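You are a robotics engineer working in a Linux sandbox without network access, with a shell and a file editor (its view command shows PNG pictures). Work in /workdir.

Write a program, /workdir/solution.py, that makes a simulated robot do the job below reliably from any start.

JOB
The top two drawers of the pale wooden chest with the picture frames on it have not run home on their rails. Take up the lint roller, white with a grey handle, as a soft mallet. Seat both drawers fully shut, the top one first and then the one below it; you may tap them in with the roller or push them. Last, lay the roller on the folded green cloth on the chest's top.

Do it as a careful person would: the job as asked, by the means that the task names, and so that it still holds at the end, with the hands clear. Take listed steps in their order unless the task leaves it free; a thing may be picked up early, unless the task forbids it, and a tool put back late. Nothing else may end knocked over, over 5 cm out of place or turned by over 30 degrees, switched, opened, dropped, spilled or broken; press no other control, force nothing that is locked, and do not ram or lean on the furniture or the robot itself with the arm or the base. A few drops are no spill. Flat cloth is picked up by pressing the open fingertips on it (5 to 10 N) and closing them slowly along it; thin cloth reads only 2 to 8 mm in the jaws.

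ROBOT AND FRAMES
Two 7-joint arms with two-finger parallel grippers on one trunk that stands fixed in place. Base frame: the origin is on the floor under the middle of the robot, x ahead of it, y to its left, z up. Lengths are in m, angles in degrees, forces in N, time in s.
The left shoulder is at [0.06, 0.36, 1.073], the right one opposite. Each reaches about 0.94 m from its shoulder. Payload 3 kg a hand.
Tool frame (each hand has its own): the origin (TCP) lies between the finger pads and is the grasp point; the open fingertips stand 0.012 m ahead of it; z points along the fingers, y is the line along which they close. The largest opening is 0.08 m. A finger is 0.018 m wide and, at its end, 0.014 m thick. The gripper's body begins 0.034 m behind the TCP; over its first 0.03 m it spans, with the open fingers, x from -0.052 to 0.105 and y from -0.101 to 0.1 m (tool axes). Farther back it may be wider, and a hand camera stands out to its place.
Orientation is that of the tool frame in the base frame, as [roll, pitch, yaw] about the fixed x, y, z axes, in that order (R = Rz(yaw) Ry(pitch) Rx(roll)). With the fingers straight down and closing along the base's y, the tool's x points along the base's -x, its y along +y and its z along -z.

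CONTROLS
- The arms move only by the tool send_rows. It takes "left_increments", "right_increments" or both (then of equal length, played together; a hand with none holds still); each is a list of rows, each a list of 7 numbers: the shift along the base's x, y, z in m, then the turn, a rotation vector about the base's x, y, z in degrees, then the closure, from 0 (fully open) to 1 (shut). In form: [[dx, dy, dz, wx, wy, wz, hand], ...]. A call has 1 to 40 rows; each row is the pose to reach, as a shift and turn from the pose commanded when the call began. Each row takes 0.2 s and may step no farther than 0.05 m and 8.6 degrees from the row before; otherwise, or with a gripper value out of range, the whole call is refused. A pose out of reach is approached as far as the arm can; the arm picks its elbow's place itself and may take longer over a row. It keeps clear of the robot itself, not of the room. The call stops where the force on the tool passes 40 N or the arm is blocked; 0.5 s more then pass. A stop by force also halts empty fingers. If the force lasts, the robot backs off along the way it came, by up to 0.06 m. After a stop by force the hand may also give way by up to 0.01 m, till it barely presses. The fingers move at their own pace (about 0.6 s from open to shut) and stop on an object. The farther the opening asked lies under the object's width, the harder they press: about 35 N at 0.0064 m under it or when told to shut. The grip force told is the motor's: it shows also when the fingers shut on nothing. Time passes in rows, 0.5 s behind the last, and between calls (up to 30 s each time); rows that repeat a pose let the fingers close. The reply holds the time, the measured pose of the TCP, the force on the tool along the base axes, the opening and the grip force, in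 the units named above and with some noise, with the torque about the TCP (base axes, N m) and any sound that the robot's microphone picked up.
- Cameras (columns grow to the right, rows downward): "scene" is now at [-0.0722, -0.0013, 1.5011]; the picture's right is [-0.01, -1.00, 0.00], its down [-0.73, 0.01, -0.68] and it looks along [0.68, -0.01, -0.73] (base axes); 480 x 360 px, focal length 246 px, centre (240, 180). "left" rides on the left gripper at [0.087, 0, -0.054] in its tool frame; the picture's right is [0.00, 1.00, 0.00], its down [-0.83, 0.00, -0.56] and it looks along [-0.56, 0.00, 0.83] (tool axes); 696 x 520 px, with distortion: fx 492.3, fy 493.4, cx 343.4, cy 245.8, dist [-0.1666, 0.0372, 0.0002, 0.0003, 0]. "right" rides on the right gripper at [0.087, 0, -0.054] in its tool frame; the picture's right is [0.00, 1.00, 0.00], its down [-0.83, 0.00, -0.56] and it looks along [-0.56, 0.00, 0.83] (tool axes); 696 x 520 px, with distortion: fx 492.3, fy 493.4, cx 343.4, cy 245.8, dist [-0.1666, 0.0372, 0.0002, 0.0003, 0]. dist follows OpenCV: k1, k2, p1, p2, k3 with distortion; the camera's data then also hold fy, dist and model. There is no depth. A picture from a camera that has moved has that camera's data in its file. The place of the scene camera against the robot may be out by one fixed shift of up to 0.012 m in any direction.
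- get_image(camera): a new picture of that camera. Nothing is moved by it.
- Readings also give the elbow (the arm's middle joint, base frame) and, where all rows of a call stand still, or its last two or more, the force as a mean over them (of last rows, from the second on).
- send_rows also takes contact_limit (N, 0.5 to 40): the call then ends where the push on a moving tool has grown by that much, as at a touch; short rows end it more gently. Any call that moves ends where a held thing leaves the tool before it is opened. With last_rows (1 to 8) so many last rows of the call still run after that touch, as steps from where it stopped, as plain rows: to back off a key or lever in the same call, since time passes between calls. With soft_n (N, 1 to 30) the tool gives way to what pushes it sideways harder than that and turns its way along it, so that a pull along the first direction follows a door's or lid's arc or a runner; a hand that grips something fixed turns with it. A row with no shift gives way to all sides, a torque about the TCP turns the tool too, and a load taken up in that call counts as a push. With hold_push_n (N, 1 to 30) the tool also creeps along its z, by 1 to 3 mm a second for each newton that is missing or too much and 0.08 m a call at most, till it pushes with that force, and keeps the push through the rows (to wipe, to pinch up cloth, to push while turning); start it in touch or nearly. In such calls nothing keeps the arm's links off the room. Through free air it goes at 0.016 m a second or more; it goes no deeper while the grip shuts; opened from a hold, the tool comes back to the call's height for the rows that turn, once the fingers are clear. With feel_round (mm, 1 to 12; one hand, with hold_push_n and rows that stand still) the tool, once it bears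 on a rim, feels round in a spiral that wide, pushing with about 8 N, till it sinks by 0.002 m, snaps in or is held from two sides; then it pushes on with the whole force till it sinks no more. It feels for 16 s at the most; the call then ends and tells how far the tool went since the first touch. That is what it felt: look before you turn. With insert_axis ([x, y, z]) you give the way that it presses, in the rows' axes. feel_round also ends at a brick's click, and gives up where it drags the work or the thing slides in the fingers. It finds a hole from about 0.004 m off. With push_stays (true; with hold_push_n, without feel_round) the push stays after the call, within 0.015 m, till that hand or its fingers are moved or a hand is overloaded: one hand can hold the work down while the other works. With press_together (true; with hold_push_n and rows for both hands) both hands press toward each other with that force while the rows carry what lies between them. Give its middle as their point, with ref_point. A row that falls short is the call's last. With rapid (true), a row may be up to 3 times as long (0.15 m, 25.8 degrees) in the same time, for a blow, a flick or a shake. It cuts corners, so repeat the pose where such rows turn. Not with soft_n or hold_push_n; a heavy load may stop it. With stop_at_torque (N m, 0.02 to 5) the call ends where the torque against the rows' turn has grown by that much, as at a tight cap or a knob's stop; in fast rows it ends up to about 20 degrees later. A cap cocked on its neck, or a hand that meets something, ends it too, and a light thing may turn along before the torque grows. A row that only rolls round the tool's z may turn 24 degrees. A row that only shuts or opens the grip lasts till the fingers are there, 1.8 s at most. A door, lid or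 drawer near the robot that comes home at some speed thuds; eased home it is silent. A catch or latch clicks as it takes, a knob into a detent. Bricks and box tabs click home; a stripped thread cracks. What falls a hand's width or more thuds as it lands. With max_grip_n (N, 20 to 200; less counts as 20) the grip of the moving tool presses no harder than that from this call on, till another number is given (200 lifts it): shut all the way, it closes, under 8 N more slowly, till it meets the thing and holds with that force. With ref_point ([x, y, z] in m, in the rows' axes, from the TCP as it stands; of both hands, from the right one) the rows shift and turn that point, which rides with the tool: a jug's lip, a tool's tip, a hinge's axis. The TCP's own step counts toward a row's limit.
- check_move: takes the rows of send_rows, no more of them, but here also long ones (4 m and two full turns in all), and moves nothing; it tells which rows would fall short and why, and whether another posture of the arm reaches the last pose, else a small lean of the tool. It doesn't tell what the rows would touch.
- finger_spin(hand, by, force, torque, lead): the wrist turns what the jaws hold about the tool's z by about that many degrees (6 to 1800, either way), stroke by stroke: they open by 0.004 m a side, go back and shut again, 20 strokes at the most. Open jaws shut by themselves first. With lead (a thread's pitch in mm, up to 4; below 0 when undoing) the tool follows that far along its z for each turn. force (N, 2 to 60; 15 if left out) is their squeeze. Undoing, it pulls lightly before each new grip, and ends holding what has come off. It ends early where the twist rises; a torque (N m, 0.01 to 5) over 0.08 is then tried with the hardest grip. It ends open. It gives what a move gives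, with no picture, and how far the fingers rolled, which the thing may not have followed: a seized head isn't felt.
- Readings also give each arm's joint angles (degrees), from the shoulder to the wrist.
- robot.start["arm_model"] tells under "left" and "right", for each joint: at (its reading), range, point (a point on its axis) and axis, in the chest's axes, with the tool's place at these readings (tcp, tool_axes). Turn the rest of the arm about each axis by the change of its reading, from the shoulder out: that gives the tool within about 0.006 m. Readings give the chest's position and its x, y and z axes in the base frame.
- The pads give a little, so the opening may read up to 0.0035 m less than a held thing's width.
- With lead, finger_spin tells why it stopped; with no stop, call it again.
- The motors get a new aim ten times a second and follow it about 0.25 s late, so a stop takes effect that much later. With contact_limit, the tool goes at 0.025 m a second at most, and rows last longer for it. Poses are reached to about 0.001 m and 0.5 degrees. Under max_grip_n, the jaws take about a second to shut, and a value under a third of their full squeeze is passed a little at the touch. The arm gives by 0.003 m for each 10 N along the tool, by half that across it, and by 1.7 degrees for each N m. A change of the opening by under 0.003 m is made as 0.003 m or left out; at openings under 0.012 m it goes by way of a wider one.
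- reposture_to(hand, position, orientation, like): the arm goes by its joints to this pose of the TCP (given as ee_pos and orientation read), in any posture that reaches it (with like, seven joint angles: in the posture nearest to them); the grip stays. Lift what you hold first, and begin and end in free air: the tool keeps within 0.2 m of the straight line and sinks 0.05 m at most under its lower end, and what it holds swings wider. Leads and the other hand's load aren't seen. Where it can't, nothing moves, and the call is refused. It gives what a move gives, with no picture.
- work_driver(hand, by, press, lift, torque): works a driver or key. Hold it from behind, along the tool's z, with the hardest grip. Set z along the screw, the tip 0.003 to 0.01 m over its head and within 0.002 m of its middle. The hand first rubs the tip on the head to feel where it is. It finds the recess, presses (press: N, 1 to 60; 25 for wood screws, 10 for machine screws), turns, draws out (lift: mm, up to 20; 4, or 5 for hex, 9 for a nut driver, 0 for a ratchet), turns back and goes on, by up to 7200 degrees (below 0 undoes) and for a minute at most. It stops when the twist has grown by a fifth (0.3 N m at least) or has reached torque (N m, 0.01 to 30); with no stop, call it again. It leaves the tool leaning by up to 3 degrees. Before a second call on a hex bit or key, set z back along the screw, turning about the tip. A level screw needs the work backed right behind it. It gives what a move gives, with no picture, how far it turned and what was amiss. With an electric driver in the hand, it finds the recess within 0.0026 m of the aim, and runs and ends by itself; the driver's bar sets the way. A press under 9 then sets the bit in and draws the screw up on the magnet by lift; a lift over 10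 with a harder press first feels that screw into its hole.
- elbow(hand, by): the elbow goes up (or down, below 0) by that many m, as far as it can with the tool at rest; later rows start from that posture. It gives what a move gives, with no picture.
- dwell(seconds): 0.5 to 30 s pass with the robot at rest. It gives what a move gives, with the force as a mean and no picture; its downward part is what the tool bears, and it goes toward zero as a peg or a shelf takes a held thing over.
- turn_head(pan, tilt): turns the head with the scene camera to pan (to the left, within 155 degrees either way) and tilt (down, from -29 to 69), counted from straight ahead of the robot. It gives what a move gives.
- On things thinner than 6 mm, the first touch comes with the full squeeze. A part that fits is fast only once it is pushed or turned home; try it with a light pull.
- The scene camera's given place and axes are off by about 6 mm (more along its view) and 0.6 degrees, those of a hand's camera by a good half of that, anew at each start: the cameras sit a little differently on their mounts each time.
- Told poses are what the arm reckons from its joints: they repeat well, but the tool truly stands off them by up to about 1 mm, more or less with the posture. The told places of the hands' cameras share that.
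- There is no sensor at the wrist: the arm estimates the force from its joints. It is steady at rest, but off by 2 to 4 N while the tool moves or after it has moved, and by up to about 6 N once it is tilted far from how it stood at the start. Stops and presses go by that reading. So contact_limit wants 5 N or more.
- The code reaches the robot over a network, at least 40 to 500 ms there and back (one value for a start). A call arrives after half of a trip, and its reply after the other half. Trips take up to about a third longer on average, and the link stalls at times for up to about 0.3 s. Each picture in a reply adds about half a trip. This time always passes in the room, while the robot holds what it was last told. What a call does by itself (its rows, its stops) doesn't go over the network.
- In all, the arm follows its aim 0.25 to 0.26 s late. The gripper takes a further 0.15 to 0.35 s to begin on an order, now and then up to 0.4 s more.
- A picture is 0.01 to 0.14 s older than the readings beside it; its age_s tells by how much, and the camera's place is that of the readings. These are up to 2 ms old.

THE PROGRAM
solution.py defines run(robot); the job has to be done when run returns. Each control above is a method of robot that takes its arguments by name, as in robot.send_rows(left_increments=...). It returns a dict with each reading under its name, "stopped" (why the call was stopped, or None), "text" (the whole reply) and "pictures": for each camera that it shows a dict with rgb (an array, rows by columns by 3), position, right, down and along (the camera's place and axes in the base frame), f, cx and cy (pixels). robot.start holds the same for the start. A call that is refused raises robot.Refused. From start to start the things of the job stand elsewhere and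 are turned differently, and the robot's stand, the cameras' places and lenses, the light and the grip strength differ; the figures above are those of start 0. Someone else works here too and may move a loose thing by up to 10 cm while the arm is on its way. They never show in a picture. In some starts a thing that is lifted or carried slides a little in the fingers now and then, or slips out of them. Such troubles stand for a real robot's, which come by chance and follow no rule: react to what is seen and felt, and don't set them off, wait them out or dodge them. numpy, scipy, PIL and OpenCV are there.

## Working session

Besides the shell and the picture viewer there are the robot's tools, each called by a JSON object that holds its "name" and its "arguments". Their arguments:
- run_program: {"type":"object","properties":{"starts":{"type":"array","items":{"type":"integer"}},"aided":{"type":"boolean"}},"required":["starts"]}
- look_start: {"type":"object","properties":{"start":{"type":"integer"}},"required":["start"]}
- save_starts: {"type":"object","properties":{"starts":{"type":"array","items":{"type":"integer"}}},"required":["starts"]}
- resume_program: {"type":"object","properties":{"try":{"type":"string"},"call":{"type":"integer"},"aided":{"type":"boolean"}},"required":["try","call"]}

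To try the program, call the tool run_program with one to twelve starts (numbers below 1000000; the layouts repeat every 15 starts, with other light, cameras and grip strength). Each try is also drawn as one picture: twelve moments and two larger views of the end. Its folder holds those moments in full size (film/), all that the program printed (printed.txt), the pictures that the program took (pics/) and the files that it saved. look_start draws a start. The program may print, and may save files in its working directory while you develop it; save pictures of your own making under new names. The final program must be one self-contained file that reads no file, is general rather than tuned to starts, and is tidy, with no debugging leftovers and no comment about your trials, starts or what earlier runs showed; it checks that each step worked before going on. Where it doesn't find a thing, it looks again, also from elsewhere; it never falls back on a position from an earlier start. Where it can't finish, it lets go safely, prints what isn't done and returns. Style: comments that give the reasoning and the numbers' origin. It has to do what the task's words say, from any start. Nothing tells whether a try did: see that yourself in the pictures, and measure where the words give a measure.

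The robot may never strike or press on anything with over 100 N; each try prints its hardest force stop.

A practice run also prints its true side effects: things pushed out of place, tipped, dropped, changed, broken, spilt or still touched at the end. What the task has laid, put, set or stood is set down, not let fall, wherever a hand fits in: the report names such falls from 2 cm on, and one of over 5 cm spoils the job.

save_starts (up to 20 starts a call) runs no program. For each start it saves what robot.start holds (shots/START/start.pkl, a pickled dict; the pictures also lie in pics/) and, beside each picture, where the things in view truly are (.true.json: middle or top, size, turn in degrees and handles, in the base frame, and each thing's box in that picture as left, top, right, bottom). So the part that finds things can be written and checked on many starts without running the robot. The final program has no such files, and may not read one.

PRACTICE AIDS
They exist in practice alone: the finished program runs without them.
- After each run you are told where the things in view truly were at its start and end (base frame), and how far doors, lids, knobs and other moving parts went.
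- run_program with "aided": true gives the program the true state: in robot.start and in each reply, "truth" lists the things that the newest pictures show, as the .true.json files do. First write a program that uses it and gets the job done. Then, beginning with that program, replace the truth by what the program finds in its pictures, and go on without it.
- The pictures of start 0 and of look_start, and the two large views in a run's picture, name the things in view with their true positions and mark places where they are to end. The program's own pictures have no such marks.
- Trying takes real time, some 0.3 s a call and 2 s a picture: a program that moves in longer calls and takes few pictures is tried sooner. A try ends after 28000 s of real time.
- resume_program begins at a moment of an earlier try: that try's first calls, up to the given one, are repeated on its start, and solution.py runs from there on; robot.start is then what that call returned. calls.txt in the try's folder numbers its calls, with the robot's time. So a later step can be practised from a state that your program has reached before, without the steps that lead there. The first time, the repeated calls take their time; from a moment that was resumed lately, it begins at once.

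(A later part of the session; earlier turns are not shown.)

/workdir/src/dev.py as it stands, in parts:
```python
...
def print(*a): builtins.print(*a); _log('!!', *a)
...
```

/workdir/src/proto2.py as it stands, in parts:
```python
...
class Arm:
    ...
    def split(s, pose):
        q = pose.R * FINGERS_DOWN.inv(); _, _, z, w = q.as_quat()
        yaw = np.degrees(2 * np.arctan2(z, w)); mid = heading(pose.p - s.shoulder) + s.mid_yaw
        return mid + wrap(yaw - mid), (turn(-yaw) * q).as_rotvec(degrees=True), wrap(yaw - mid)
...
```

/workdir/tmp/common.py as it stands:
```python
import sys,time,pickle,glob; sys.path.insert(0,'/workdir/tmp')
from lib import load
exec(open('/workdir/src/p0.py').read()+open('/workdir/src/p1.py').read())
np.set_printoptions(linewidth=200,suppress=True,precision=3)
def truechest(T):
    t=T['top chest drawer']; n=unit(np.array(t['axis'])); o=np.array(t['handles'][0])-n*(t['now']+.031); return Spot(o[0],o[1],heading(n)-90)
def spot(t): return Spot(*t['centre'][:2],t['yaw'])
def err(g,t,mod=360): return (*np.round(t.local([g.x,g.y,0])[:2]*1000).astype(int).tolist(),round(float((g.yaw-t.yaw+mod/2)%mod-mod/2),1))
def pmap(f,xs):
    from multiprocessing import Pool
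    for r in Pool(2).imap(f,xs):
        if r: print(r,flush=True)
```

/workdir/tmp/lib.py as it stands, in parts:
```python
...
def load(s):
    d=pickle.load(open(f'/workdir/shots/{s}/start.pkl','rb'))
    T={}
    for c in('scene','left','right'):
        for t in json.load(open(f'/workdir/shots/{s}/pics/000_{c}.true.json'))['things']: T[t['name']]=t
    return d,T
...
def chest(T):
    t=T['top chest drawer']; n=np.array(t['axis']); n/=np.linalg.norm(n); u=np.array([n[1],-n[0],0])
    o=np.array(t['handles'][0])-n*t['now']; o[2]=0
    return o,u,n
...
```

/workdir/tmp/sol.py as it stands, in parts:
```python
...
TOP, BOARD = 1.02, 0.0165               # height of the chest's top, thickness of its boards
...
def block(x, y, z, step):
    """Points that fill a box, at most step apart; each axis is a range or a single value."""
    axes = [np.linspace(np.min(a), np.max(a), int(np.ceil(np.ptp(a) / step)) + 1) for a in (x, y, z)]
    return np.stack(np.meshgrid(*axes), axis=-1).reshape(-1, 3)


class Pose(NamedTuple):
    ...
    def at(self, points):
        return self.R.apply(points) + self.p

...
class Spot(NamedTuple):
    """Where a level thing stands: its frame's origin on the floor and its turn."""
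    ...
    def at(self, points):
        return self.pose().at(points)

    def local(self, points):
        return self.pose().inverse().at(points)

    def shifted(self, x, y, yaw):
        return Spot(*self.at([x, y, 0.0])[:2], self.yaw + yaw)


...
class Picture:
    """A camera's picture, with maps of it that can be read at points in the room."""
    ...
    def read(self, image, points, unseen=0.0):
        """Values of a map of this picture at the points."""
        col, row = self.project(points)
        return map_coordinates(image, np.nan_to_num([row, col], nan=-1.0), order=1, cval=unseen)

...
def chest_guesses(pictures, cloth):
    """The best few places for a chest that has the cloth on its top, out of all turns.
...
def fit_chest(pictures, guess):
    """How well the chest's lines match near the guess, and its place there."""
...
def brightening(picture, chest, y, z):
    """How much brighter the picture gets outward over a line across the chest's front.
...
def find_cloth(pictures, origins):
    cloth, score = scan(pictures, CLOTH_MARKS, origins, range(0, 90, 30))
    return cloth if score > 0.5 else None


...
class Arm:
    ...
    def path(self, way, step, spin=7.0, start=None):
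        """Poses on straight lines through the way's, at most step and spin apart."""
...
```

```bash
cd /workdir/tmp && cat lib.py | head -20; cat > t31.py <<'E'
from common import *
import json,os,re
from PIL import Image
def rd(f):
    d=json.load(open(f[:-4]+'.json')); d['rgb']=np.array(Image.open(f).convert('RGB')); return d
def one(d):
    fs=sorted(glob.glob(d+'/pics/*.png'))
    if len(fs)<5: return
    s=int(d.split('start')[1])
    start=[rd(f) for f in fs[:3]]; close=[rd(f) for f in fs[3:5]]
    names=[os.path.basename(f)[4:-4] for f in fs[3:5]]
    if sorted(names)!=['left','right'] or int(os.path.basename(fs[4])[:3])>12: return d+' skip '+str(names)
    P=[Picture(p) for p in start]
    cl=find_cloth(P,block((.1,1.3),(-1.1,1.1),0,.025))
    F=[fit_chest(P,g) for g in chest_guesses(P,cl)]
    tc=truechest(load(s%15)[1])
    pickle.dump(dict(s=s,start=start,close=close,far=[(m,tuple(x)) for m,x in F],true=tuple(tc),names=names),open(f'chest/{os.path.basename(d)}.pkl','wb'))
    m,far=max(F); C=[Picture(p) for p in close]; m2,near=fit_chest(C,far)
    return f'{os.path.basename(d)} L{s%15} {names[0][0]} far {err(far,tc)} {m:.0f} near {err(near,tc)} {m2:.0f}'
os.makedirs('chest',exist_ok=True)
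D=[d for d in sorted(glob.glob('../runs/*')) if int(os.path.basename(d)[:3]) in (5,9,10,11,12,22,23,24,25,26,27)]
pmap(one,D)
E
time python3 t31.py > t31.out 2>&1; cat t31.out
```

```text
import pickle,json,numpy as np,cv2
def load(s):
    d=pickle.load(open(f'/workdir/shots/{s}/start.pkl','rb'))
    T={}
    for c in('scene','left','right'):
        for t in json.load(open(f'/workdir/shots/{s}/pics/000_{c}.true.json'))['things']: T[t['name']]=t
    return d,T
def project(p,P):
    P=np.asarray(P,float); d=P-p['position']
    z=d@np.asarray(p['along']); zz=np.maximum(z,1e-3); x=d@np.asarray(p['right'])/zz; y=d@np.asarray(p['down'])/zz
    r2=x*x+y*y
    ok=z>0.02
    if 'dist' in p:
        k1,k2,p1,p2,k3=p['dist']; ok&=r2<1.3
        k=1+r2*(k1+r2*(k2+r2*k3)); x,y=x*k+2*p1*x*y+p2*(r2+2*x*x),y*k+p1*(r2+2*y*y)+2*p2*x*y
    u=p['f']*x+p['cx']; v=p.get('fy',p['f'])*y+p['cy']
    return np.where(ok,u,-1e4),np.where(ok,v,-1e4)
def chest(T):
    t=T['top chest drawer']; n=np.array(t['axis']); n/=np.linalg.norm(n); u=np.array([n[1],-n[0],0])
    o=np.array(t['handles'][0])-n*t['now']; o[2]=0
005_start16 L1 l far (-8, 1, 0.0) 217 near (-13, -8, 0.1) 152
005_start17 L2 l far (-2, 4, 0.0) 303 near (4, 6, -0.1) 169
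005_start18 L3 l far (-7, 0, -0.1) 214 near (-6, 2, -0.3) 178
005_start19 L4 l far (-5, 5, 0.1) 256 near (-17, -12, 0.0) 159
005_start20 L5 l far (-8, 9, 0.1) 183 near (-7, 3, 0.1) 179
005_start21 L6 l far (-6, -6, 0.0) 217 near (1, -2, -0.6) 161
005_start23 L8 l far (-3, 0, 0.2) 270 near (-6, 1, 0.2) 189
005_start24 L9 l far (-1, -1, -0.1) 204 near (-1, 0, 0.0) 217
005_start25 L10 l far (-2, 1, -0.0) 290 near (5, 1, -0.1) 184
005_start26 L11 l far (1, 3, 0.2) 253 near (0, 3, 0.1) 198
005_start27 L12 l far (8, 1, -0.0) 210 near (-7, 1, 0.0) 190
005_start29 L14 l far (2, -1, 0.2) 201 near (5, -4, 0.1) 168
009_start14 L14 l far (7, -9, -0.4) 195 near (4, -8, -0.2) 164
009_start17 L2 l far (-2, 4, 0.0) 303 near (4, 3, -0.2) 186
009_start21 L6 l far (-6, -7, 0.1) 217 near (1, -2, -0.5) 161
009_start6 L6 l far (11, 0, 0.1) 233 near (11, -2, 0.4) 188
009_start7 L7 l far (3, -3, -0.1) 194 near (-1, 3, -0.1) 212
009_start8 L8 l far (-2, 1, 0.3) 207 near (4, 6, 0.3) 152
010_start13 L13 l far (4, 1, -0.5) 232 near (0, 6, -0.3) 166
010_start17 L2 l far (-2, 4, 0.0) 303 near (3, 3, -0.2) 172
010_start19 L4 l far (-5, 5, 0.1) 256 near (-17, -13, 0.0) 155
010_start24 L9 l far (-1, -1, -0.1) 204 near (-2, 1, 0.0) 213
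011_start31 L1 l far (-8, -4, 0.1) 207 near (15, -15, 0.4) 168
011_start32 L2 l far (9, -3, 0.0) 258 near (-2, -5, -0.0) 177
011_start33 L3 l far (-6, 3, 0.2) 212 near (28, -8, 0.1) 142
011_start34 L4 l far (0, -24, -1.1) 138 near (5, 0, 0.0) 188
011_start35 L5 l far (22, 12, 0.3) 131 near (-6, -3, 0.4) 173
011_start36 L6 l far (7, -3, 0.0) 241 near (8, -8, -0.2) 164
011_start37 L7 l far (2, 3, 0.2) 226 near (5, -1, 0.0) 162
011_start38 L8 l far (0, -13, -0.4) 236 near (-9, -15, -0.3) 161
011_start40 L10 l far (-3, -5, 0.3) 256 near (-8, -5, 0.2) 180
011_start41 L11 l far (14, 2, 0.3) 279 near (13, -3, -0.2) 161
011_start42 L12 l far (6, -3, -0.0) 244 near (0, -3, -0.4) 167
011_start43 L13 l far (1, 13, 0.1) 201 near (-1, 0, 0.1) 160
012_start105 L0 l far (8, 0, 0.1) 178 near (-2, -1, 0.2) 180
012_start106 L1 l far (-4, -2, -0.4) 214 near (-4, 2, -0.5) 179
012_start107 L2 l far (-1, 2, -0.2) 219 near (2, -1, -0.5) 168
012_start108 L3 l far (-19, -1, -0.3) 200 near (-5, -3, -0.3) 173
012_start109 L4 l far (5, 0, 0.2) 250 near (4, -4, -0.2) 191
012_start110 L5 l far (-5, 2, 0.0) 218 near (-18, -6, 0.8) 155
012_start111 L6 l far (7, -1, 0.2) 239 near (5, 0, -0.1) 176
012_start112 L7 l far (2, 0, 0.0) 246 near (3, 3, 0.1) 171
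012_start113 L8 l far (-7, -8, -0.7) 217 near (15, -5, -0.5) 151
012_start114 L9 l far (-11, 14, -0.1) 169 near (0, 5, 0.2) 178
012_start116 L11 l far (-6, 2, 0.1) 254 near (-6, 12, 0.0) 166
012_start119 L14 l far (-6, 1, -0.2) 204 near (-4, 2, -0.5) 174
022_start121 L1 l far (1, 1, -0.2) 298 near (-8, 1, 0.0) 149
022_start122 L2 l far (4, 4, 0.0) 229 near (6, 2, -0.1) 164
022_start123 L3 l far (2, -5, 0.0) 205 near (-1, 4, -0.0) 165
022_start125 L5 l far (5, -2, -0.1) 239 near (-8, -4, -0.3) 179
022_start126 L6 l far (7, -11, 0.1) 211 near (-17, -10, 0.2) 159
022_start127 L7 l far (-5, 7, 0.0) 235 near (4, 8, -0.2) 146
022_start128 L8 l far (8, 0, -0.0) 264 near (8, 3, 0.3) 139
022_start129 L9 l far (3, 0, -0.5) 211 near (3, -4, -0.6) 178
022_start130 L10 l far (-7, -1, -0.2) 195 near (-6, -10, -0.3) 155
022_start132 L12 l far (4, 16, -0.1) 221 near (10, -8, -0.1) 144
022_start133 L13 l far (-13, 17, -0.3) 179 near (0, 1, 0.1) 146
022_start134 L14 l far (-9, 8, 0.3) 235 near (3, 3, 0.2) 182
023_start210 L0 l far (7, -10, -0.4) 188 near (2, -4, -0.4) 150
023_start211 L1 l far (0, 2, 0.3) 311 near (1, 0, 0.1) 154
023_start212 L2 l far (2, -1, -0.2) 205 near (2, 0, 0.3) 125
023_start213 L3 l far (-7, 10, 0.1) 155 near (-2, -6, 0.1) 147
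023_start214 L4 l far (4, -9, -0.0) 207 near (-10, -5, -0.2) 190
023_start215 L5 l far (-2, 4, 0.3) 200 near (-3, -8, 0.4) 162
023_start216 L6 l far (2, -3, 0.0) 263 near (-2, -3, 0.0) 154
023_start217 L7 l far (3, 2, 0.2) 281 near (-2, -5, -0.6) 163
023_start218 L8 l far (-1, 7, -0.5) 182 near (8, -11, 0.1) 156
023_start219 L9 l far (-6, 3, -0.1) 228 near (4, -10, 0.2) 155
023_start220 L10 l far (6, -5, 0.2) 229 near (9, 1, 0.3) 145
023_start221 L11 l far (-10, 8, 0.1) 156 near (-10, -9, 0.2) 155
024_start222 L12 l far (-10, 13, -0.1) 188 near (11, -7, -0.1) 148
024_start223 L13 l far (0, -9, -0.1) 211 near (1, -6, -0.1) 160
024_start224 L14 l far (-10, 5, 0.0) 286 near (15, -4, 0.0) 149
024_start225 L0 l far (-2, 0, 0.4) 213 near (0, -12, 0.0) 150
024_start226 L1 l far (0, 2, -0.2) 199 near (0, 3, -0.3) 151
024_start227 L2 l far (4, -2, -0.1) 262 near (3, -2, 0.0) 190
024_start228 L3 l far (-3, 0, -0.2) 266 near (-4, -1, -0.1) 196
024_start229 L4 l far (-7, 3, -0.2) 175 near (-16, -14, 0.1) 144
024_start230 L5 l far (7, -1, -0.0) 201 near (6, -12, -0.1) 148
024_start231 L6 l far (8, -4, 0.1) 243 near (-8, -18, 0.0) 162
024_start232 L7 l far (1, 4, 0.1) 181 near (-1, -11, 0.2) 166
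024_start233 L8 l far (-3, 3, 0.3) 275 near (-1, 4, 0.1) 186
025_start302 L2 l far (0, -3, -0.5) 198 near (-6, -2, -0.1) 179
025_start303 L3 l far (-7, -3, 0.1) 215 near (7, -6, 0.2) 156
025_start304 L4 l far (5, -1, 0.1) 175 near (-9, -2, 0.4) 175
025_start305 L5 l far (-6, -2, -0.2) 235 near (-5, 0, -0.1) 190
025_start306 L6 l far (-6, 2, -0.1) 221 near (10, 0, 0.0) 161
025_start307 L7 l far (-5, -5, -0.1) 277 near (-10, -7, 0.0) 148
025_start308 L8 l far (-7, -1, 0.3) 240 near (-6, -1, 0.1) 197
025_start309 L9 l far (0, -5, -0.2) 174 near (2, -2, -0.3) 189
025_start310 L10 l far (4, 10, -0.4) 212 near (-7, -9, -0.3) 150
025_start311 L11 l far (9, -3, 0.2) 214 near (-7, 4, 0.1) 146
025_start312 L12 l far (-8, 0, 0.1) 206 near (5, -1, 0.0) 157
025_start313 L13 l far (-4, -4, -0.0) 232 near (8, -4, -0.0) 137
026_start306 L6 l far (-5, 2, -0.1) 221 near (10, 0, 0.0) 167
026_start307 L7 l far (-5, -5, -0.1) 277 near (-10, -7, -0.1) 150
026_start37 L7 l far (2, 3, 0.2) 226 near (5, -2, -0.0) 170
026_start38 L8 l far (0, -13, -0.4) 236 near (6, -16, -0.2) 165
027_start330 L0 l far (-10, 5, -0.1) 160 near (-10, -11, -0.1) 133
027_start332 L2 l far (4, 0, 0.1) 244 near (3, -5, 0.3) 180
027_start334 L4 l far (13, 10, 0.0) 192 near (-6, -5, 0.1) 198
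027_start336 L6 l far (1, 6, -0.2) 295 near (1, -3, 0.1) 164
027_start337 L7 l far (0, -6, 0.2) 202 near (-8, -10, 0.1) 170
027_start343 L13 l far (13, 0, 0.2) 207 near (7, 24, 0.1) 136
real	5m59.503s
user	11m47.961s
sys	0m2.499s
```

```bash
cd /workdir/tmp && cat > t32.py <<'E'
from common import *
import os
def one(f):
    D=pickle.load(open(f,'rb')); tc=Spot(*D['true']); far=Spot(*max(D['far'])[1])
    C=[Picture(p) for p in D['close']]
    o=[]
    for c in C:
        m,s=fit_chest([c],far); o.append(f'{str(err(s,tc)):18} {m:3.0f}')
    return f'{os.path.basename(f)[:-4]:13} L{D["s"]%15:<2} far {str(err(far,tc)):18} | '+' | '.join(o)
pmap(one,sorted(glob.glob('chest/*.pkl')))
E
time python3 t32.py
```

```text
005_start16   L1  far (-8, 1, 0.0)       | (-12, -7, -0.0)    124 | (-8, -15, -0.6)     77
005_start17   L2  far (-2, 4, 0.0)       | (4, 7, -0.2)       149 | (-6, 2, -0.3)       94
005_start18   L3  far (-7, 0, -0.1)      | (-2, 4, -0.1)      126 | (-7, 0, -0.2)       94
005_start19   L4  far (-5, 5, 0.1)       | (8, -12, 0.0)      128 | (-8, 4, 0.3)        78
005_start20   L5  far (-8, 9, 0.1)       | (-8, 3, 0.2)       133 | (-6, -19, -0.1)     76
005_start21   L6  far (-6, -6, 0.0)      | (-12, -3, -0.4)    134 | (-61, 3, 0.2)       77
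005_start23   L8  far (-3, 0, 0.2)       | (-4, 1, 0.1)       127 | (-6, 0, 0.3)        94
005_start24   L9  far (-1, -1, -0.1)     | (-2, 0, -0.1)      148 | (-1, 1, 0.1)        85
005_start25   L10 far (-2, 1, -0.0)      | (4, 2, -0.2)       125 | (-7, 0, -0.1)      109
005_start26   L11 far (1, 3, 0.2)        | (1, 2, -0.2)       148 | (-12, 4, 0.5)       92
005_start27   L12 far (8, 1, -0.0)       | (11, 1, -0.1)      132 | (-8, 2, 0.3)        86
005_start29   L14 far (2, -1, 0.2)       | (5, -4, 0.0)       131 | (-60, 0, 0.3)       83
009_start14   L14 far (7, -9, -0.4)      | (3, -8, -0.1)      126 | (-5, 2, -0.2)       80
009_start17   L2  far (-2, 4, 0.0)       | (3, 4, -0.3)       147 | (-7, 2, -0.2)       94
009_start21   L6  far (-6, -7, 0.1)      | (-13, -3, -0.4)    132 | (-60, 3, 0.3)       76
009_start6    L6  far (11, 0, 0.1)       | (12, -2, 0.3)      135 | (-8, 1, 0.6)        94
009_start7    L7  far (3, -3, -0.1)      | (-10, 2, -0.2)     135 | (-2, 4, 0.0)       100
009_start8    L8  far (-2, 1, 0.3)       | (5, -4, -0.2)      125 | (-5, 6, 0.5)        94
010_start13   L13 far (4, 1, -0.5)       | (-1, 2, -0.0)      114 | (-10, 6, -0.2)      84
010_start17   L2  far (-2, 4, 0.0)       | (3, 4, -0.4)       141 | (-7, 2, -0.2)       91
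010_start19   L4  far (-5, 5, 0.1)       | (7, -13, 0.1)      128 | (-7, 5, 0.1)        87
010_start24   L9  far (-1, -1, -0.1)     | (-2, 0, -0.2)      146 | (-1, 2, 0.1)        84
011_start31   L1  far (-8, -4, 0.1)      | (15, -15, 0.3)     122 | (-8, -2, 0.3)       95
011_start32   L2  far (9, -3, 0.0)       | (9, -7, -0.1)      134 | (-3, -2, 0.1)       99
011_start33   L3  far (-6, 3, 0.2)       | (25, -8, -0.0)     111 | (-7, 1, 0.5)        92
011_start34   L4  far (0, -24, -1.1)     | (5, 0, 0.0)        128 | (-7, 0, -0.2)       93
011_start35   L5  far (22, 12, 0.3)      | (-6, -3, 0.3)      130 | (43, 2, -0.5)       78
011_start36   L6  far (7, -3, 0.0)       | (8, -9, -0.2)      122 | (-8, -4, -0.1)      81
011_start37   L7  far (2, 3, 0.2)        | (5, 0, 0.1)        130 | (-8, -3, -0.4)      93
011_start38   L8  far (0, -13, -0.4)     | (6, -15, -0.5)     131 | (-8, -2, -0.3)      90
011_start40   L10 far (-3, -5, 0.3)      | (-2, -3, -0.1)     133 | (-9, -6, 0.2)       97
011_start41   L11 far (14, 2, 0.3)       | (13, -9, 0.2)      127 | (-4, -3, -0.2)     101
011_start42   L12 far (6, -3, -0.0)      | (2, -4, -0.3)      134 | (13, 3, 0.6)        86
011_start43   L13 far (1, 13, 0.1)       | (1, -8, -0.1)      113 | (-10, -1, 0.1)      94
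012_start105  L0  far (8, 0, 0.1)        | (13, -1, 0.2)      114 | (0, -1, 0.2)        82
012_start106  L1  far (-4, -2, -0.4)     | (-3, 2, -0.5)      122 | (-6, 2, -0.1)       80
012_start107  L2  far (-1, 2, -0.2)      | (3, 0, -0.5)       140 | (0, -5, -0.1)       93
012_start108  L3  far (-19, -1, -0.3)    | (-4, -3, -0.1)     126 | (-5, 0, -0.4)       78
012_start109  L4  far (5, 0, 0.2)        | (4, -4, -0.2)      143 | (10, 2, 0.4)        76
012_start110  L5  far (-5, 2, 0.0)       | (-16, -6, 0.8)     117 | (-3, 0, 0.1)        95
012_start111  L6  far (7, -1, 0.2)       | (6, -10, -0.2)     120 | (-7, -1, 0.1)       86
012_start112  L7  far (2, 0, 0.0)        | (2, -6, 0.1)       113 | (-9, 2, -0.2)       78
012_start113  L8  far (-7, -8, -0.7)     | (13, -5, -0.8)     121 | (-6, -5, -0.4)      84
012_start114  L9  far (-11, 14, -0.1)    | (1, 24, 0.2)       104 | (-3, 5, 0.3)        88
012_start116  L11 far (-6, 2, 0.1)       | (-4, 12, -0.0)     148 | (-8, 3, 0.3)        89
012_start119  L14 far (-6, 1, -0.2)      | (-3, -8, -0.4)     124 | (-8, 3, 0.4)        84
022_start121  L1  far (1, 1, -0.2)       | (-9, -15, -0.4)    108 | (-59, 1, 0.1)       92
022_start122  L2  far (4, 4, 0.0)        | (5, 2, -0.1)       134 | (-8, -6, -0.0)      97
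022_start123  L3  far (2, -5, 0.0)       | (1, -9, 0.0)       127 | (33, 7, -0.3)       75
022_start125  L5  far (5, -2, -0.1)      | (-7, -4, -0.3)     124 | (-9, -2, -0.2)      74
022_start126  L6  far (7, -11, 0.1)      | (-19, -10, 0.4)    128 | (-67, 1, 0.1)       78
022_start127  L7  far (-5, 7, 0.0)       | (4, 8, -0.1)       128 | (-5, 1, 0.1)        79
022_start128  L8  far (8, 0, -0.0)       | (8, -8, 0.5)       117 | (-5, 3, 0.1)        89
022_start129  L9  far (3, 0, -0.5)       | (4, -5, -0.6)      129 | (-4, -2, -0.1)      79
022_start130  L10 far (-7, -1, -0.2)     | (15, -11, -0.4)    108 | (-7, -2, -0.2)      95
022_start132  L12 far (4, 16, -0.1)      | (9, -8, -0.3)      122 | (-6, 6, 0.2)        85
022_start133  L13 far (-13, 17, -0.3)    | (0, -6, 0.1)       118 | (-12, 1, 0.3)       92
022_start134  L14 far (-9, 8, 0.3)       | (3, 2, 0.3)        130 | (-10, 5, 0.1)       86
023_start210  L0  far (7, -10, -0.4)     | (3, -5, -0.6)      118 | (-27, 13, -0.3)     66
023_start211  L1  far (0, 2, 0.3)        | (-3, -1, 0.1)      118 | (-9, 5, 0.4)        85
023_start212  L2  far (2, -1, -0.2)      | (1, -4, -0.4)      109 | (-4, 0, 0.3)        89
023_start213  L3  far (-7, 10, 0.1)      | (0, -6, 0.1)       108 | (-11, -5, 0.5)      77
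023_start214  L4  far (4, -9, -0.0)      | (-11, -5, -0.1)    136 | (-3, 12, -0.3)      76
023_start215  L5  far (-2, 4, 0.3)       | (-3, -8, 0.4)      127 | (23, 2, 1.5)        67
023_start216  L6  far (2, -3, 0.0)       | (-1, -10, -0.8)    128 | (-11, -3, -0.1)     89
023_start217  L7  far (3, 2, 0.2)        | (1, -5, -0.6)      128 | (-11, 3, 0.4)       96
023_start218  L8  far (-1, 7, -0.5)      | (8, -12, 0.0)      124 | (-4, 3, 0.3)        95
023_start219  L9  far (-6, 3, -0.1)      | (5, -11, 0.2)      128 | (-6, 2, -0.4)       87
023_start220  L10 far (6, -5, 0.2)       | (-4, -14, 0.1)     107 | (-7, 0, 0.3)        91
023_start221  L11 far (-10, 8, 0.1)      | (-9, -9, 0.2)      124 | (-41, 0, 0.1)       91
024_start222  L12 far (-10, 13, -0.1)    | (10, -8, 0.0)      130 | (-11, -1, 0.2)      84
024_start223  L13 far (0, -9, -0.1)      | (2, -8, -0.1)      109 | (-7, -5, -0.0)      92
024_start224  L14 far (-10, 5, 0.0)      | (15, -3, -0.1)     125 | (-12, 5, 0.0)       81
024_start225  L0  far (-2, 0, 0.4)       | (2, -12, -0.0)     119 | (-2, 3, 0.8)        76
024_start226  L1  far (0, 2, -0.2)       | (1, 3, -0.4)       129 | (-6, 0, 0.2)        90
024_start227  L2  far (4, -2, -0.1)      | (4, -2, -0.2)      134 | (-8, -2, 0.3)       98
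024_start228  L3  far (-3, 0, -0.2)      | (-1, -1, -0.0)     126 | (-3, 2, -0.5)       90
024_start229  L4  far (-7, 3, -0.2)      | (-13, -14, 0.3)    121 | (-9, 6, -0.2)       70
024_start230  L5  far (7, -1, -0.0)      | (6, -13, -0.2)     114 | (9, 13, -0.1)       76
024_start231  L6  far (8, -4, 0.1)       | (9, -18, 0.3)      130 | (-8, -4, -0.0)      84
024_start232  L7  far (1, 4, 0.1)        | (1, -10, 0.4)      125 | (-1, 7, 0.2)        74
024_start233  L8  far (-3, 3, 0.3)       | (3, 5, -0.3)       136 | (-3, 2, 0.4)       109
025_start302  L2  far (0, -3, -0.5)      | (-5, -3, -0.2)     140 | (-72, -1, 0.2)      87
025_start303  L3  far (-7, -3, 0.1)      | (1, -6, 0.1)       117 | (-8, 4, 0.2)        75
025_start304  L4  far (5, -1, 0.1)       | (-8, -2, 0.3)      142 | (-6, 5, -0.1)       88
025_start305  L5  far (-6, -2, -0.2)     | (-7, 0, -0.1)      130 | (-5, 2, -0.0)       79
025_start306  L6  far (-6, 2, -0.1)      | (10, -1, 0.1)      122 | (-11, 4, -0.0)      79
025_start307  L7  far (-5, -5, -0.1)     | (-8, -6, -0.1)     116 | (-74, 2, 0.5)       79
025_start308  L8  far (-7, -1, 0.3)      | (0, -1, 0.1)       136 | (-66, 0, 0.3)       97
025_start309  L9  far (0, -5, -0.2)      | (1, -3, -0.2)      132 | (-5, -1, -0.2)      87
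025_start310  L10 far (4, 10, -0.4)      | (-8, -9, -0.2)     110 | (-6, -2, -0.2)      97
025_start311  L11 far (9, -3, 0.2)       | (-5, 5, -0.1)      136 | (-22, -1, 0.4)      85
025_start312  L12 far (-8, 0, 0.1)       | (5, -2, -0.2)      127 | (-10, 3, 0.5)       79
025_start313  L13 far (-4, -4, -0.0)     | (9, -12, 0.3)      106 | (-7, -4, -0.0)      94
026_start306  L6  far (-5, 2, -0.1)      | (-5, 0, 0.1)       125 | (-33, 4, -0.1)      80
026_start307  L7  far (-5, -5, -0.1)     | (-8, -6, -0.2)     119 | (-75, 2, 0.6)       79
026_start37   L7  far (2, 3, 0.2)        | (5, -1, 0.1)       134 | (-9, -3, -0.3)      92
026_start38   L8  far (0, -13, -0.4)     | (6, -16, -0.5)     133 | (-8, -2, -0.4)      90
027_start330  L0  far (-10, 5, -0.1)     | (7, -11, -0.1)     103 | (-10, 1, 0.2)       73
027_start332  L2  far (4, 0, 0.1)        | (3, -6, 0.3)       142 | (-7, -1, -0.1)      93
027_start334  L4  far (13, 10, 0.0)      | (-6, -5, 0.2)      135 | (-25, -4, 0.2)      82
027_start336  L6  far (1, 6, -0.2)       | (1, -3, 0.1)       138 | (-11, 6, 0.1)       84
027_start337  L7  far (0, -6, 0.2)       | (8, -10, 0.0)      127 | (-7, -3, 0.1)       85
027_start343  L13 far (13, 0, 0.2)       | (7, -8, -0.3)      109 | (4, 4, 0.2)         83
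real	0m36.896s
user	1m10.877s
sys	0m1.632s
```

```bash
cd /workdir/tmp && cat > t33.py <<'E'
from common import *
import os
from scipy.signal import find_peaks
def lg(picture, chest, y, z):
    line = block((-0.28, 0.28), y, z, 0.01)
    inner, outer = (picture.read(picture.light, chest.at(line + [0.0, by, 0.0])) for by in (-0.002, 0.002))
    return np.median(outer - inner)
def one(f):
    D=pickle.load(open(f,'rb')); tc=Spot(*D['true']); far=Spot(*max(D['far'])[1])
    c=Picture(D['close'][0])
    ys=np.arange(-0.07,0.07,0.001); o=[]
    for fn in (brightening,lg):
        v=np.array([[-fn(c,tc.shifted(0,y,yaw),0.0,TOP-BOARD) for yaw in np.arange(-1,1.01,.25)] for y in ys]).max(axis=1)
        k,_=find_peaks(v,distance=8); k=sorted(k,key=lambda i:-v[i])[:3]
        o.append(' '.join(f'{ys[i]*1000:4.0f}:{v[i]/v[k[0]]:.2f}' for i in k)+f' ({v[k[0]]:.2f})')
    return f'{os.path.basename(f)[:-4]:13} L{D["s"]%15:<2} '+' | '.join(o)
pmap(one,sorted(glob.glob('chest/*.pkl')))
E
time python3 t33.py
```

```text
005_start16   L1    -9:1.00  -29:0.10   41:0.02 (81.18) |   -8:1.00  -29:0.05   41:0.03 (0.95)
005_start17   L2    11:1.00  -10:0.08   -1:0.03 (62.14) |   12:1.00   -9:0.04   -1:0.01 (0.82)
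005_start18   L3     3:1.00  -14:0.03  -48:0.02 (63.17) |    5:1.00  -14:0.01  -48:0.01 (0.75)
005_start19   L4   -12:1.00  -32:0.16   37:0.02 (62.64) |  -11:1.00  -32:0.08   36:0.03 (0.73)
005_start20   L5     2:1.00  -18:0.10   -9:0.03 (71.80) |    3:1.00  -18:0.05   -9:0.02 (0.82)
005_start21   L6    -2:1.00  -21:0.11  -12:0.03 (60.00) |   -1:1.00  -21:0.06   46:0.02 (0.74)
005_start23   L8     0:1.00  -18:0.06   67:0.02 (61.56) |    1:1.00  -18:0.03   48:0.02 (0.81)
005_start24   L9     1:1.00  -17:0.10   68:0.02 (53.94) |    3:1.00  -17:0.05   48:0.02 (0.83)
005_start25   L10    3:1.00  -65:0.03  -14:0.02 (77.57) |    5:1.00   51:0.02  -66:0.02 (0.81)
005_start26   L11    4:1.00  -14:0.14   51:0.02 (66.72) |    4:1.00  -14:0.07   51:0.03 (0.87)
005_start27   L12   -2:1.00  -18:0.06   67:0.02 (82.07) |    0:1.00  -18:0.03  -10:0.03 (0.73)
005_start29   L14    0:1.00  -17:0.03   67:0.02 (82.57) |    2:1.00   48:0.02  -17:0.01 (0.87)
009_start14   L14   -8:1.00  -27:0.12  -18:0.07 (66.51) |   -7:1.00  -27:0.06  -18:0.04 (0.73)
009_start17   L2     8:1.00  -12:0.08   -1:0.05 (61.62) |   10:1.00  -11:0.04   -1:0.02 (0.77)
009_start21   L6    -2:1.00  -21:0.09  -12:0.04 (65.54) |    0:1.00  -21:0.05  -12:0.02 (0.77)
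009_start6    L6    -4:1.00  -24:0.14   64:0.03 (72.77) |   -3:1.00  -24:0.06   45:0.02 (0.97)
009_start7    L7     1:1.00  -20:0.07  -11:0.02 (69.53) |    2:1.00  -20:0.04  -11:0.01 (0.77)
009_start8    L8    -2:1.00  -20:0.13   66:0.02 (65.87) |    0:1.00  -20:0.06   47:0.02 (0.92)
010_start13   L13    5:1.00  -17:0.15   50:0.01 (75.08) |    6:1.00  -17:0.07   50:0.01 (0.91)
010_start17   L2     8:1.00  -10:0.11   55:0.01 (60.97) |   10:1.00  -11:0.05   55:0.01 (0.78)
010_start19   L4   -13:1.00  -34:0.14   36:0.02 (67.95) |  -11:1.00  -34:0.07   36:0.02 (0.77)
010_start24   L9     1:1.00  -17:0.12   -8:0.04 (59.35) |    3:1.00  -17:0.05   -8:0.02 (0.87)
011_start31   L1   -15:1.00  -34:0.17   55:0.02 (70.15) |  -14:1.00  -34:0.08  -26:0.03 (0.89)
011_start32   L2    -8:1.00  -26:0.08  -34:0.03 (64.67) |   -6:1.00  -26:0.04   41:0.02 (0.78)
011_start33   L3   -12:1.00  -31:0.10  -22:0.04 (75.42) |  -11:1.00  -31:0.05   -3:0.04 (0.97)
011_start34   L4     4:1.00  -14:0.16   52:0.02 (64.36) |    6:1.00  -14:0.08   52:0.03 (0.77)
011_start35   L5     2:1.00  -17:0.11   50:0.01 (71.38) |    3:1.00  -16:0.05   50:0.02 (0.97)
011_start36   L6    -5:1.00  -25:0.06   44:0.02 (86.26) |   -4:1.00  -25:0.03   44:0.03 (0.90)
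011_start37   L7     4:1.00  -14:0.05   51:0.01 (72.71) |    5:1.00  -14:0.02   51:0.01 (0.89)
011_start38   L8   -16:1.00  -35:0.16  -25:0.06 (54.98) |  -14:1.00  -35:0.08  -25:0.03 (0.71)
011_start40   L10   -2:1.00  -20:0.09   65:0.03 (61.57) |    0:1.00  -20:0.05   65:0.01 (0.78)
011_start41   L11   -6:1.00  -25:0.20   44:0.02 (57.27) |   -4:1.00  -25:0.09   44:0.02 (0.87)
011_start42   L12   -3:1.00  -23:0.07   64:0.03 (56.43) |   -1:1.00  -23:0.04   45:0.03 (0.74)
011_start43   L13   -6:1.00  -29:0.07   61:0.02 (71.63) |   -4:1.00  -29:0.03   40:0.01 (0.84)
012_start105  L0    -3:1.00  -20:0.03   64:0.02 (68.80) |   -2:1.00   45:0.02  -20:0.01 (0.80)
012_start106  L1     4:1.00  -14:0.06   53:0.01 (75.93) |    5:1.00  -14:0.03   53:0.01 (0.98)
012_start107  L2     3:1.00  -16:0.08   51:0.02 (79.07) |    4:1.00  -16:0.04   51:0.03 (0.86)
012_start108  L3    -2:1.00  -21:0.05  -64:0.02 (71.44) |    0:1.00  -21:0.02   46:0.02 (0.96)
012_start109  L4    -2:1.00  -21:0.07   64:0.02 (76.70) |    0:1.00  -21:0.04   46:0.02 (0.87)
012_start110  L5   -10:1.00  -28:0.04  -52:0.01 (80.36) |   -8:1.00  -28:0.02   38:0.01 (0.76)
012_start111  L6    -4:1.00  -23:0.13  -14:0.04 (69.44) |   -3:1.00  -23:0.06  -14:0.02 (0.89)
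012_start112  L7    -1:1.00  -21:0.19   64:0.02 (79.13) |    0:1.00  -20:0.09   48:0.02 (1.11)
012_start113  L8    -2:1.00  -22:0.09  -14:0.07 (61.68) |   -1:1.00  -21:0.05  -12:0.03 (0.78)
012_start114  L9     1:1.00  -18:0.11   67:0.02 (84.84) |    3:1.00  -18:0.06   49:0.02 (0.83)
012_start116  L11   11:1.00   -8:0.15   59:0.00 (69.17) |   12:1.00   -8:0.07   59:0.00 (0.86)
012_start119  L14   -2:1.00  -20:0.11   66:0.02 (76.69) |    0:1.00  -20:0.06   47:0.03 (0.79)
022_start121  L1   -12:1.00  -29:0.09   30:0.04 (71.42) |  -11:1.00   30:0.05  -29:0.05 (0.76)
022_start122  L2     3:1.00  -17:0.05   68:0.03 (65.44) |    4:1.00  -17:0.03   50:0.02 (0.82)
022_start123  L3    -1:1.00  -19:0.07   65:0.02 (73.73) |    0:1.00  -19:0.04   65:0.01 (0.69)
022_start125  L5    -5:1.00  -22:0.04  -48:0.03 (81.43) |   -4:1.00   42:0.02  -22:0.02 (0.89)
022_start126  L6    -9:1.00  -28:0.13  -19:0.06 (64.64) |   -7:1.00  -28:0.06  -19:0.03 (0.76)
022_start127  L7    12:1.00   -6:0.09   56:0.02 (73.11) |   14:1.00   -6:0.04   56:0.02 (0.91)
022_start128  L8    -5:1.00  -23:0.06  -14:0.04 (81.03) |   -3:1.00  -23:0.04   45:0.02 (0.74)
022_start129  L9    -1:1.00  -20:0.12  -11:0.06 (61.01) |    0:1.00  -20:0.06  -11:0.03 (0.88)
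022_start130  L10  -11:1.00  -30:0.09  -22:0.05 (85.21) |  -10:1.00  -30:0.05  -22:0.03 (1.02)
022_start132  L12   -4:1.00  -25:0.06   64:0.03 (59.05) |   -3:1.00  -25:0.03   64:0.01 (0.75)
022_start133  L13   -3:1.00  -26:0.08   63:0.01 (58.04) |   -1:1.00  -26:0.04   64:0.01 (0.69)
022_start134  L14    4:1.00  -15:0.07   -5:0.03 (83.74) |    5:1.00  -15:0.03   53:0.03 (0.97)
023_start210  L0    -1:1.00  -20:0.17  -11:0.08 (65.71) |   -1:1.00  -19:0.09  -11:0.04 (0.80)
023_start211  L1     1:1.00  -18:0.05   67:0.02 (101.31) |    3:1.00  -18:0.03   51:0.01 (0.98)
023_start212  L2    -1:1.00  -20:0.09   40:0.07 (83.50) |    0:1.00   41:0.08  -19:0.04 (0.99)
023_start213  L3    -4:1.00  -21:0.03  -47:0.02 (96.39) |   -3:1.00   47:0.03  -21:0.02 (0.97)
023_start214  L4    -7:1.00  -27:0.08   59:0.01 (97.17) |   -5:1.00  -27:0.04   42:0.01 (0.97)
023_start215  L5    -6:1.00  -24:0.13   61:0.02 (75.35) |   -4:1.00  -24:0.06   42:0.01 (0.96)
023_start216  L6    -6:1.00  -24:0.06   61:0.02 (66.38) |   -4:1.00  -24:0.03   42:0.02 (0.81)
023_start217  L7    -5:1.00  -15:0.10  -23:0.09 (70.41) |   -3:1.00  -15:0.05  -23:0.04 (0.79)
023_start218  L8    -9:1.00  -29:0.08   58:0.02 (85.89) |   -8:1.00  -29:0.04   39:0.03 (0.83)
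023_start219  L9    -9:1.00  -30:0.17   59:0.02 (76.13) |   -7:1.00  -29:0.09   40:0.02 (0.83)
023_start220  L10  -12:1.00  -29:0.06   58:0.02 (71.95) |  -11:1.00  -29:0.03   37:0.01 (0.70)
023_start221  L11   -9:1.00  -29:0.08   42:0.02 (77.62) |   -7:1.00  -29:0.04   42:0.04 (0.86)
024_start222  L12   -5:1.00  -26:0.06   61:0.03 (69.94) |   -3:1.00  -26:0.03   61:0.01 (0.73)
024_start223  L13  -10:1.00  -31:0.09   57:0.02 (64.18) |   -8:1.00  -31:0.04   37:0.01 (0.94)
024_start224  L14    0:1.00  -18:0.12   48:0.01 (68.06) |    2:1.00  -18:0.06   48:0.01 (0.74)
024_start225  L0    -4:1.00  -21:0.04   63:0.03 (62.40) |   -3:1.00   42:0.03  -21:0.02 (0.74)
024_start226  L1     7:1.00  -11:0.03  -61:0.02 (101.33) |    8:1.00  -11:0.02  -61:0.01 (0.99)
024_start227  L2    -2:1.00  -22:0.13   66:0.01 (82.31) |   -1:1.00  -22:0.07   46:0.02 (0.85)
024_start228  L3     3:1.00  -15:0.05  -64:0.02 (72.94) |    4:1.00  -16:0.03   50:0.01 (0.80)
024_start229  L4   -14:1.00  -33:0.12   54:0.02 (71.07) |  -12:1.00  -34:0.06   36:0.02 (0.85)
024_start230  L5    -6:1.00  -25:0.09   62:0.02 (70.26) |   -5:1.00  -25:0.05   42:0.01 (0.96)
024_start231  L6   -15:1.00  -34:0.21  -24:0.11 (53.88) |  -13:1.00  -34:0.09   56:0.01 (0.70)
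024_start232  L7    -7:1.00  -26:0.19  -16:0.10 (60.12) |   -5:1.00  -26:0.09  -16:0.05 (0.83)
024_start233  L8     7:1.00  -12:0.07   52:0.01 (63.84) |    8:1.00  -12:0.04   52:0.01 (0.69)
025_start302  L2     2:1.00  -16:0.09   68:0.03 (57.69) |    4:1.00  -18:0.06   49:0.02 (0.64)
025_start303  L3    -3:1.00  -21:0.07   63:0.04 (67.06) |   -1:1.00  -21:0.03   45:0.02 (0.89)
025_start304  L4    -4:1.00  -23:0.10   65:0.02 (69.62) |   -2:1.00  -23:0.05   65:0.01 (0.72)
025_start305  L5    -1:1.00  -20:0.13   48:0.01 (62.17) |    1:1.00  -20:0.07   48:0.02 (0.76)
025_start306  L6    -1:1.00  -18:0.08   48:0.02 (70.03) |    0:1.00  -18:0.04   48:0.02 (0.92)
025_start307  L7    -4:1.00   38:0.10  -20:0.03 (84.55) |   -3:1.00   38:0.15   46:0.02 (0.84)
025_start308  L8     0:1.00  -22:0.13   67:0.02 (78.33) |    1:1.00  -22:0.07   48:0.01 (0.83)
025_start309  L9    -1:1.00  -19:0.05   50:0.01 (98.04) |    0:1.00  -19:0.03   50:0.02 (1.02)
025_start310  L10   -7:1.00   62:0.02  -68:0.01 (77.65) |   -6:1.00   42:0.01   62:0.01 (0.86)
025_start311  L11    3:1.00  -15:0.05   -6:0.02 (71.48) |    5:1.00  -15:0.03   50:0.02 (0.81)
025_start312  L12    1:1.00  -18:0.10   68:0.02 (82.79) |    3:1.00  -18:0.06   51:0.02 (0.90)
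025_start313  L13   -8:1.00  -30:0.06   60:0.02 (85.83) |   -7:1.00  -30:0.03   39:0.01 (0.86)
026_start306  L6    -1:1.00  -21:0.09   47:0.02 (74.67) |    0:1.00  -21:0.04   49:0.03 (0.97)
026_start307  L7    -4:1.00   38:0.07  -21:0.06 (76.51) |   -3:1.00   38:0.11  -21:0.03 (0.77)
026_start37   L7     4:1.00  -15:0.09   52:0.02 (72.53) |    5:1.00  -15:0.05   52:0.03 (0.91)
026_start38   L8   -16:1.00  -36:0.16  -26:0.04 (55.46) |  -14:1.00  -35:0.08  -26:0.02 (0.75)
027_start330  L0   -11:1.00  -29:0.03   39:0.01 (65.48) |  -10:1.00   39:0.02  -29:0.01 (0.93)
027_start332  L2    -1:1.00  -19:0.07   67:0.02 (74.45) |    0:1.00  -19:0.04   46:0.01 (0.70)
027_start334  L4    -5:1.00  -24:0.09   43:0.02 (71.89) |   -4:1.00  -24:0.04   43:0.02 (0.85)
027_start336  L6     0:1.00  -17:0.10   68:0.02 (58.48) |    2:1.00  -17:0.05   46:0.02 (0.77)
027_start337  L7   -13:1.00  -32:0.09   37:0.02 (86.01) |  -12:1.00  -32:0.04   37:0.02 (0.86)
027_start343  L13   -7:1.00  -29:0.17   61:0.02 (61.25) |   -5:1.00  -29:0.07   41:0.01 (0.98)
real	0m36.614s
user	1m10.570s
sys	0m0.619s
```

```bash
cd /workdir/tmp && cat > t34.py <<'E'
from common import *
import os
def sighted2(picture, chest):
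    return min((chest.shifted(0.0, y, yaw) for y in np.arange(-0.04, 0.04, 0.0005) for yaw in np.arange(-1, 1.01, 0.2)),
               key=lambda spot: brightening(picture, spot, 0.0, TOP - BOARD))
def one(f):
    D=pickle.load(open(f,'rb')); tc=Spot(*D['true']); far=Spot(*max(D['far'])[1])
    C=[Picture(p) for p in D['close']]
    m,near=fit_chest(C,far)
    t=time.time(); a,b=[sighted2(c,near) for c in C]; t=time.time()-t
    return (os.path.basename(f)[:-4],err(far,tc),err(near,tc),err(a,tc),err(b,tc),-brightening(C[1],b,0,TOP-BOARD),tc.local(C[1].eye)[1],t)
from multiprocessing import Pool
R=Pool(2).map(one,sorted(glob.glob('chest/*.pkl')))
pickle.dump(R,open('t34.pkl','wb'))
E=np.array([[r[i][1] for i in (1,2,3,4)] for r in R])
print(E.mean(0),E.std(0),E.min(0),E.max(0),R[0][-1])
for r in R:
    if abs(r[4][1])>6 or r[5]<25: print(r)
for name,v in (('median4',np.median(E,1)),('mean4',E.mean(1)),('med far near own',np.median(E[:,[0,1,3]],1)),('med far w own',np.median(E[:,[0,2,3]],1)),('mean w own',E[:,2:].mean(1))):
    print(name,v.mean(),v.std(),v.min(),v.max())
E
time python3 t34.py
```

```text
[ 0.394 -2.817 -2.827  2.317] [6.21  6.24  5.985 3.346] [-24 -18 -16  -5] [17 24 12 14] 0.9747381210327148
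('005_start19', (-5, 5, 0.1), (-17, -12, 0.0), (-17, -12, 0.2), (-17, 8, 0.2), np.float32(153.9798), np.float64(-0.08905918087536452), 1.02370023727417)
('009_start8', (-2, 1, 0.3), (4, 6, 0.3), (4, -2, -0.1), (4, 7, 0.3), np.float32(111.8655), np.float64(-0.05844145724998712), 1.012169599533081)
('010_start13', (4, 1, -0.5), (0, 6, -0.3), (0, 5, -0.1), (0, 7, -0.3), np.float32(112.826096), np.float64(-0.04949999999999993), 1.0244591236114502)
('010_start19', (-5, 5, 0.1), (-17, -13, 0.0), (-17, -12, 0.2), (-17, 7, 0.0), np.float32(154.56683), np.float64(-0.0848165401882453), 1.0314569473266602)
('022_start132', (4, 16, -0.1), (10, -8, -0.1), (10, -4, -0.3), (10, 7, 0.3), np.float32(143.9329), np.float64(-0.054976634022172954), 1.0263328552246094)
('023_start210', (7, -10, -0.4), (2, -4, -0.4), (2, -1, -0.6), (2, 14, 0.2), np.float32(119.03728), np.float64(-0.09464532444673829), 1.0448870658874512)
('024_start229', (-7, 3, -0.2), (-16, -14, 0.1), (-16, -14, 0.5), (-16, 7, -0.1), np.float32(135.92043), np.float64(-0.08644288578497433), 1.0894513130187988)
('024_start232', (1, 4, 0.1), (-1, -11, 0.2), (-1, -7, 0.8), (-1, 9, 0.2), np.float32(123.471436), np.float64(-0.07831115780132908), 1.080470085144043)
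('025_start304', (5, -1, 0.1), (-9, -2, 0.4), (-9, -4, 0.4), (-9, 7, -0.0), np.float32(116.57288), np.float64(-0.09026126240338173), 1.1138100624084473)
('027_start336', (1, 6, -0.2), (1, -3, 0.1), (1, 0, 0.5), (1, 8, 0.1), np.float32(134.08423), np.float64(-0.0753413093203456), 1.0527617931365967)
median4 -1.0817307692307692 3.878014074018301 -14.5 7.5
mean4 -0.7331730769230769 3.6855461614943743 -11.75 7.25
med far near own 0.14423076923076922 3.7886933743979734 -13.0 7.0
med far w own 0.08653846153846154 3.7547676792903957 -13.0 7.0
mean w own -0.2548076923076923 3.585491056586797 -9.0 7.5
real	1m29.903s
user	2m54.252s
sys	0m1.560s
```

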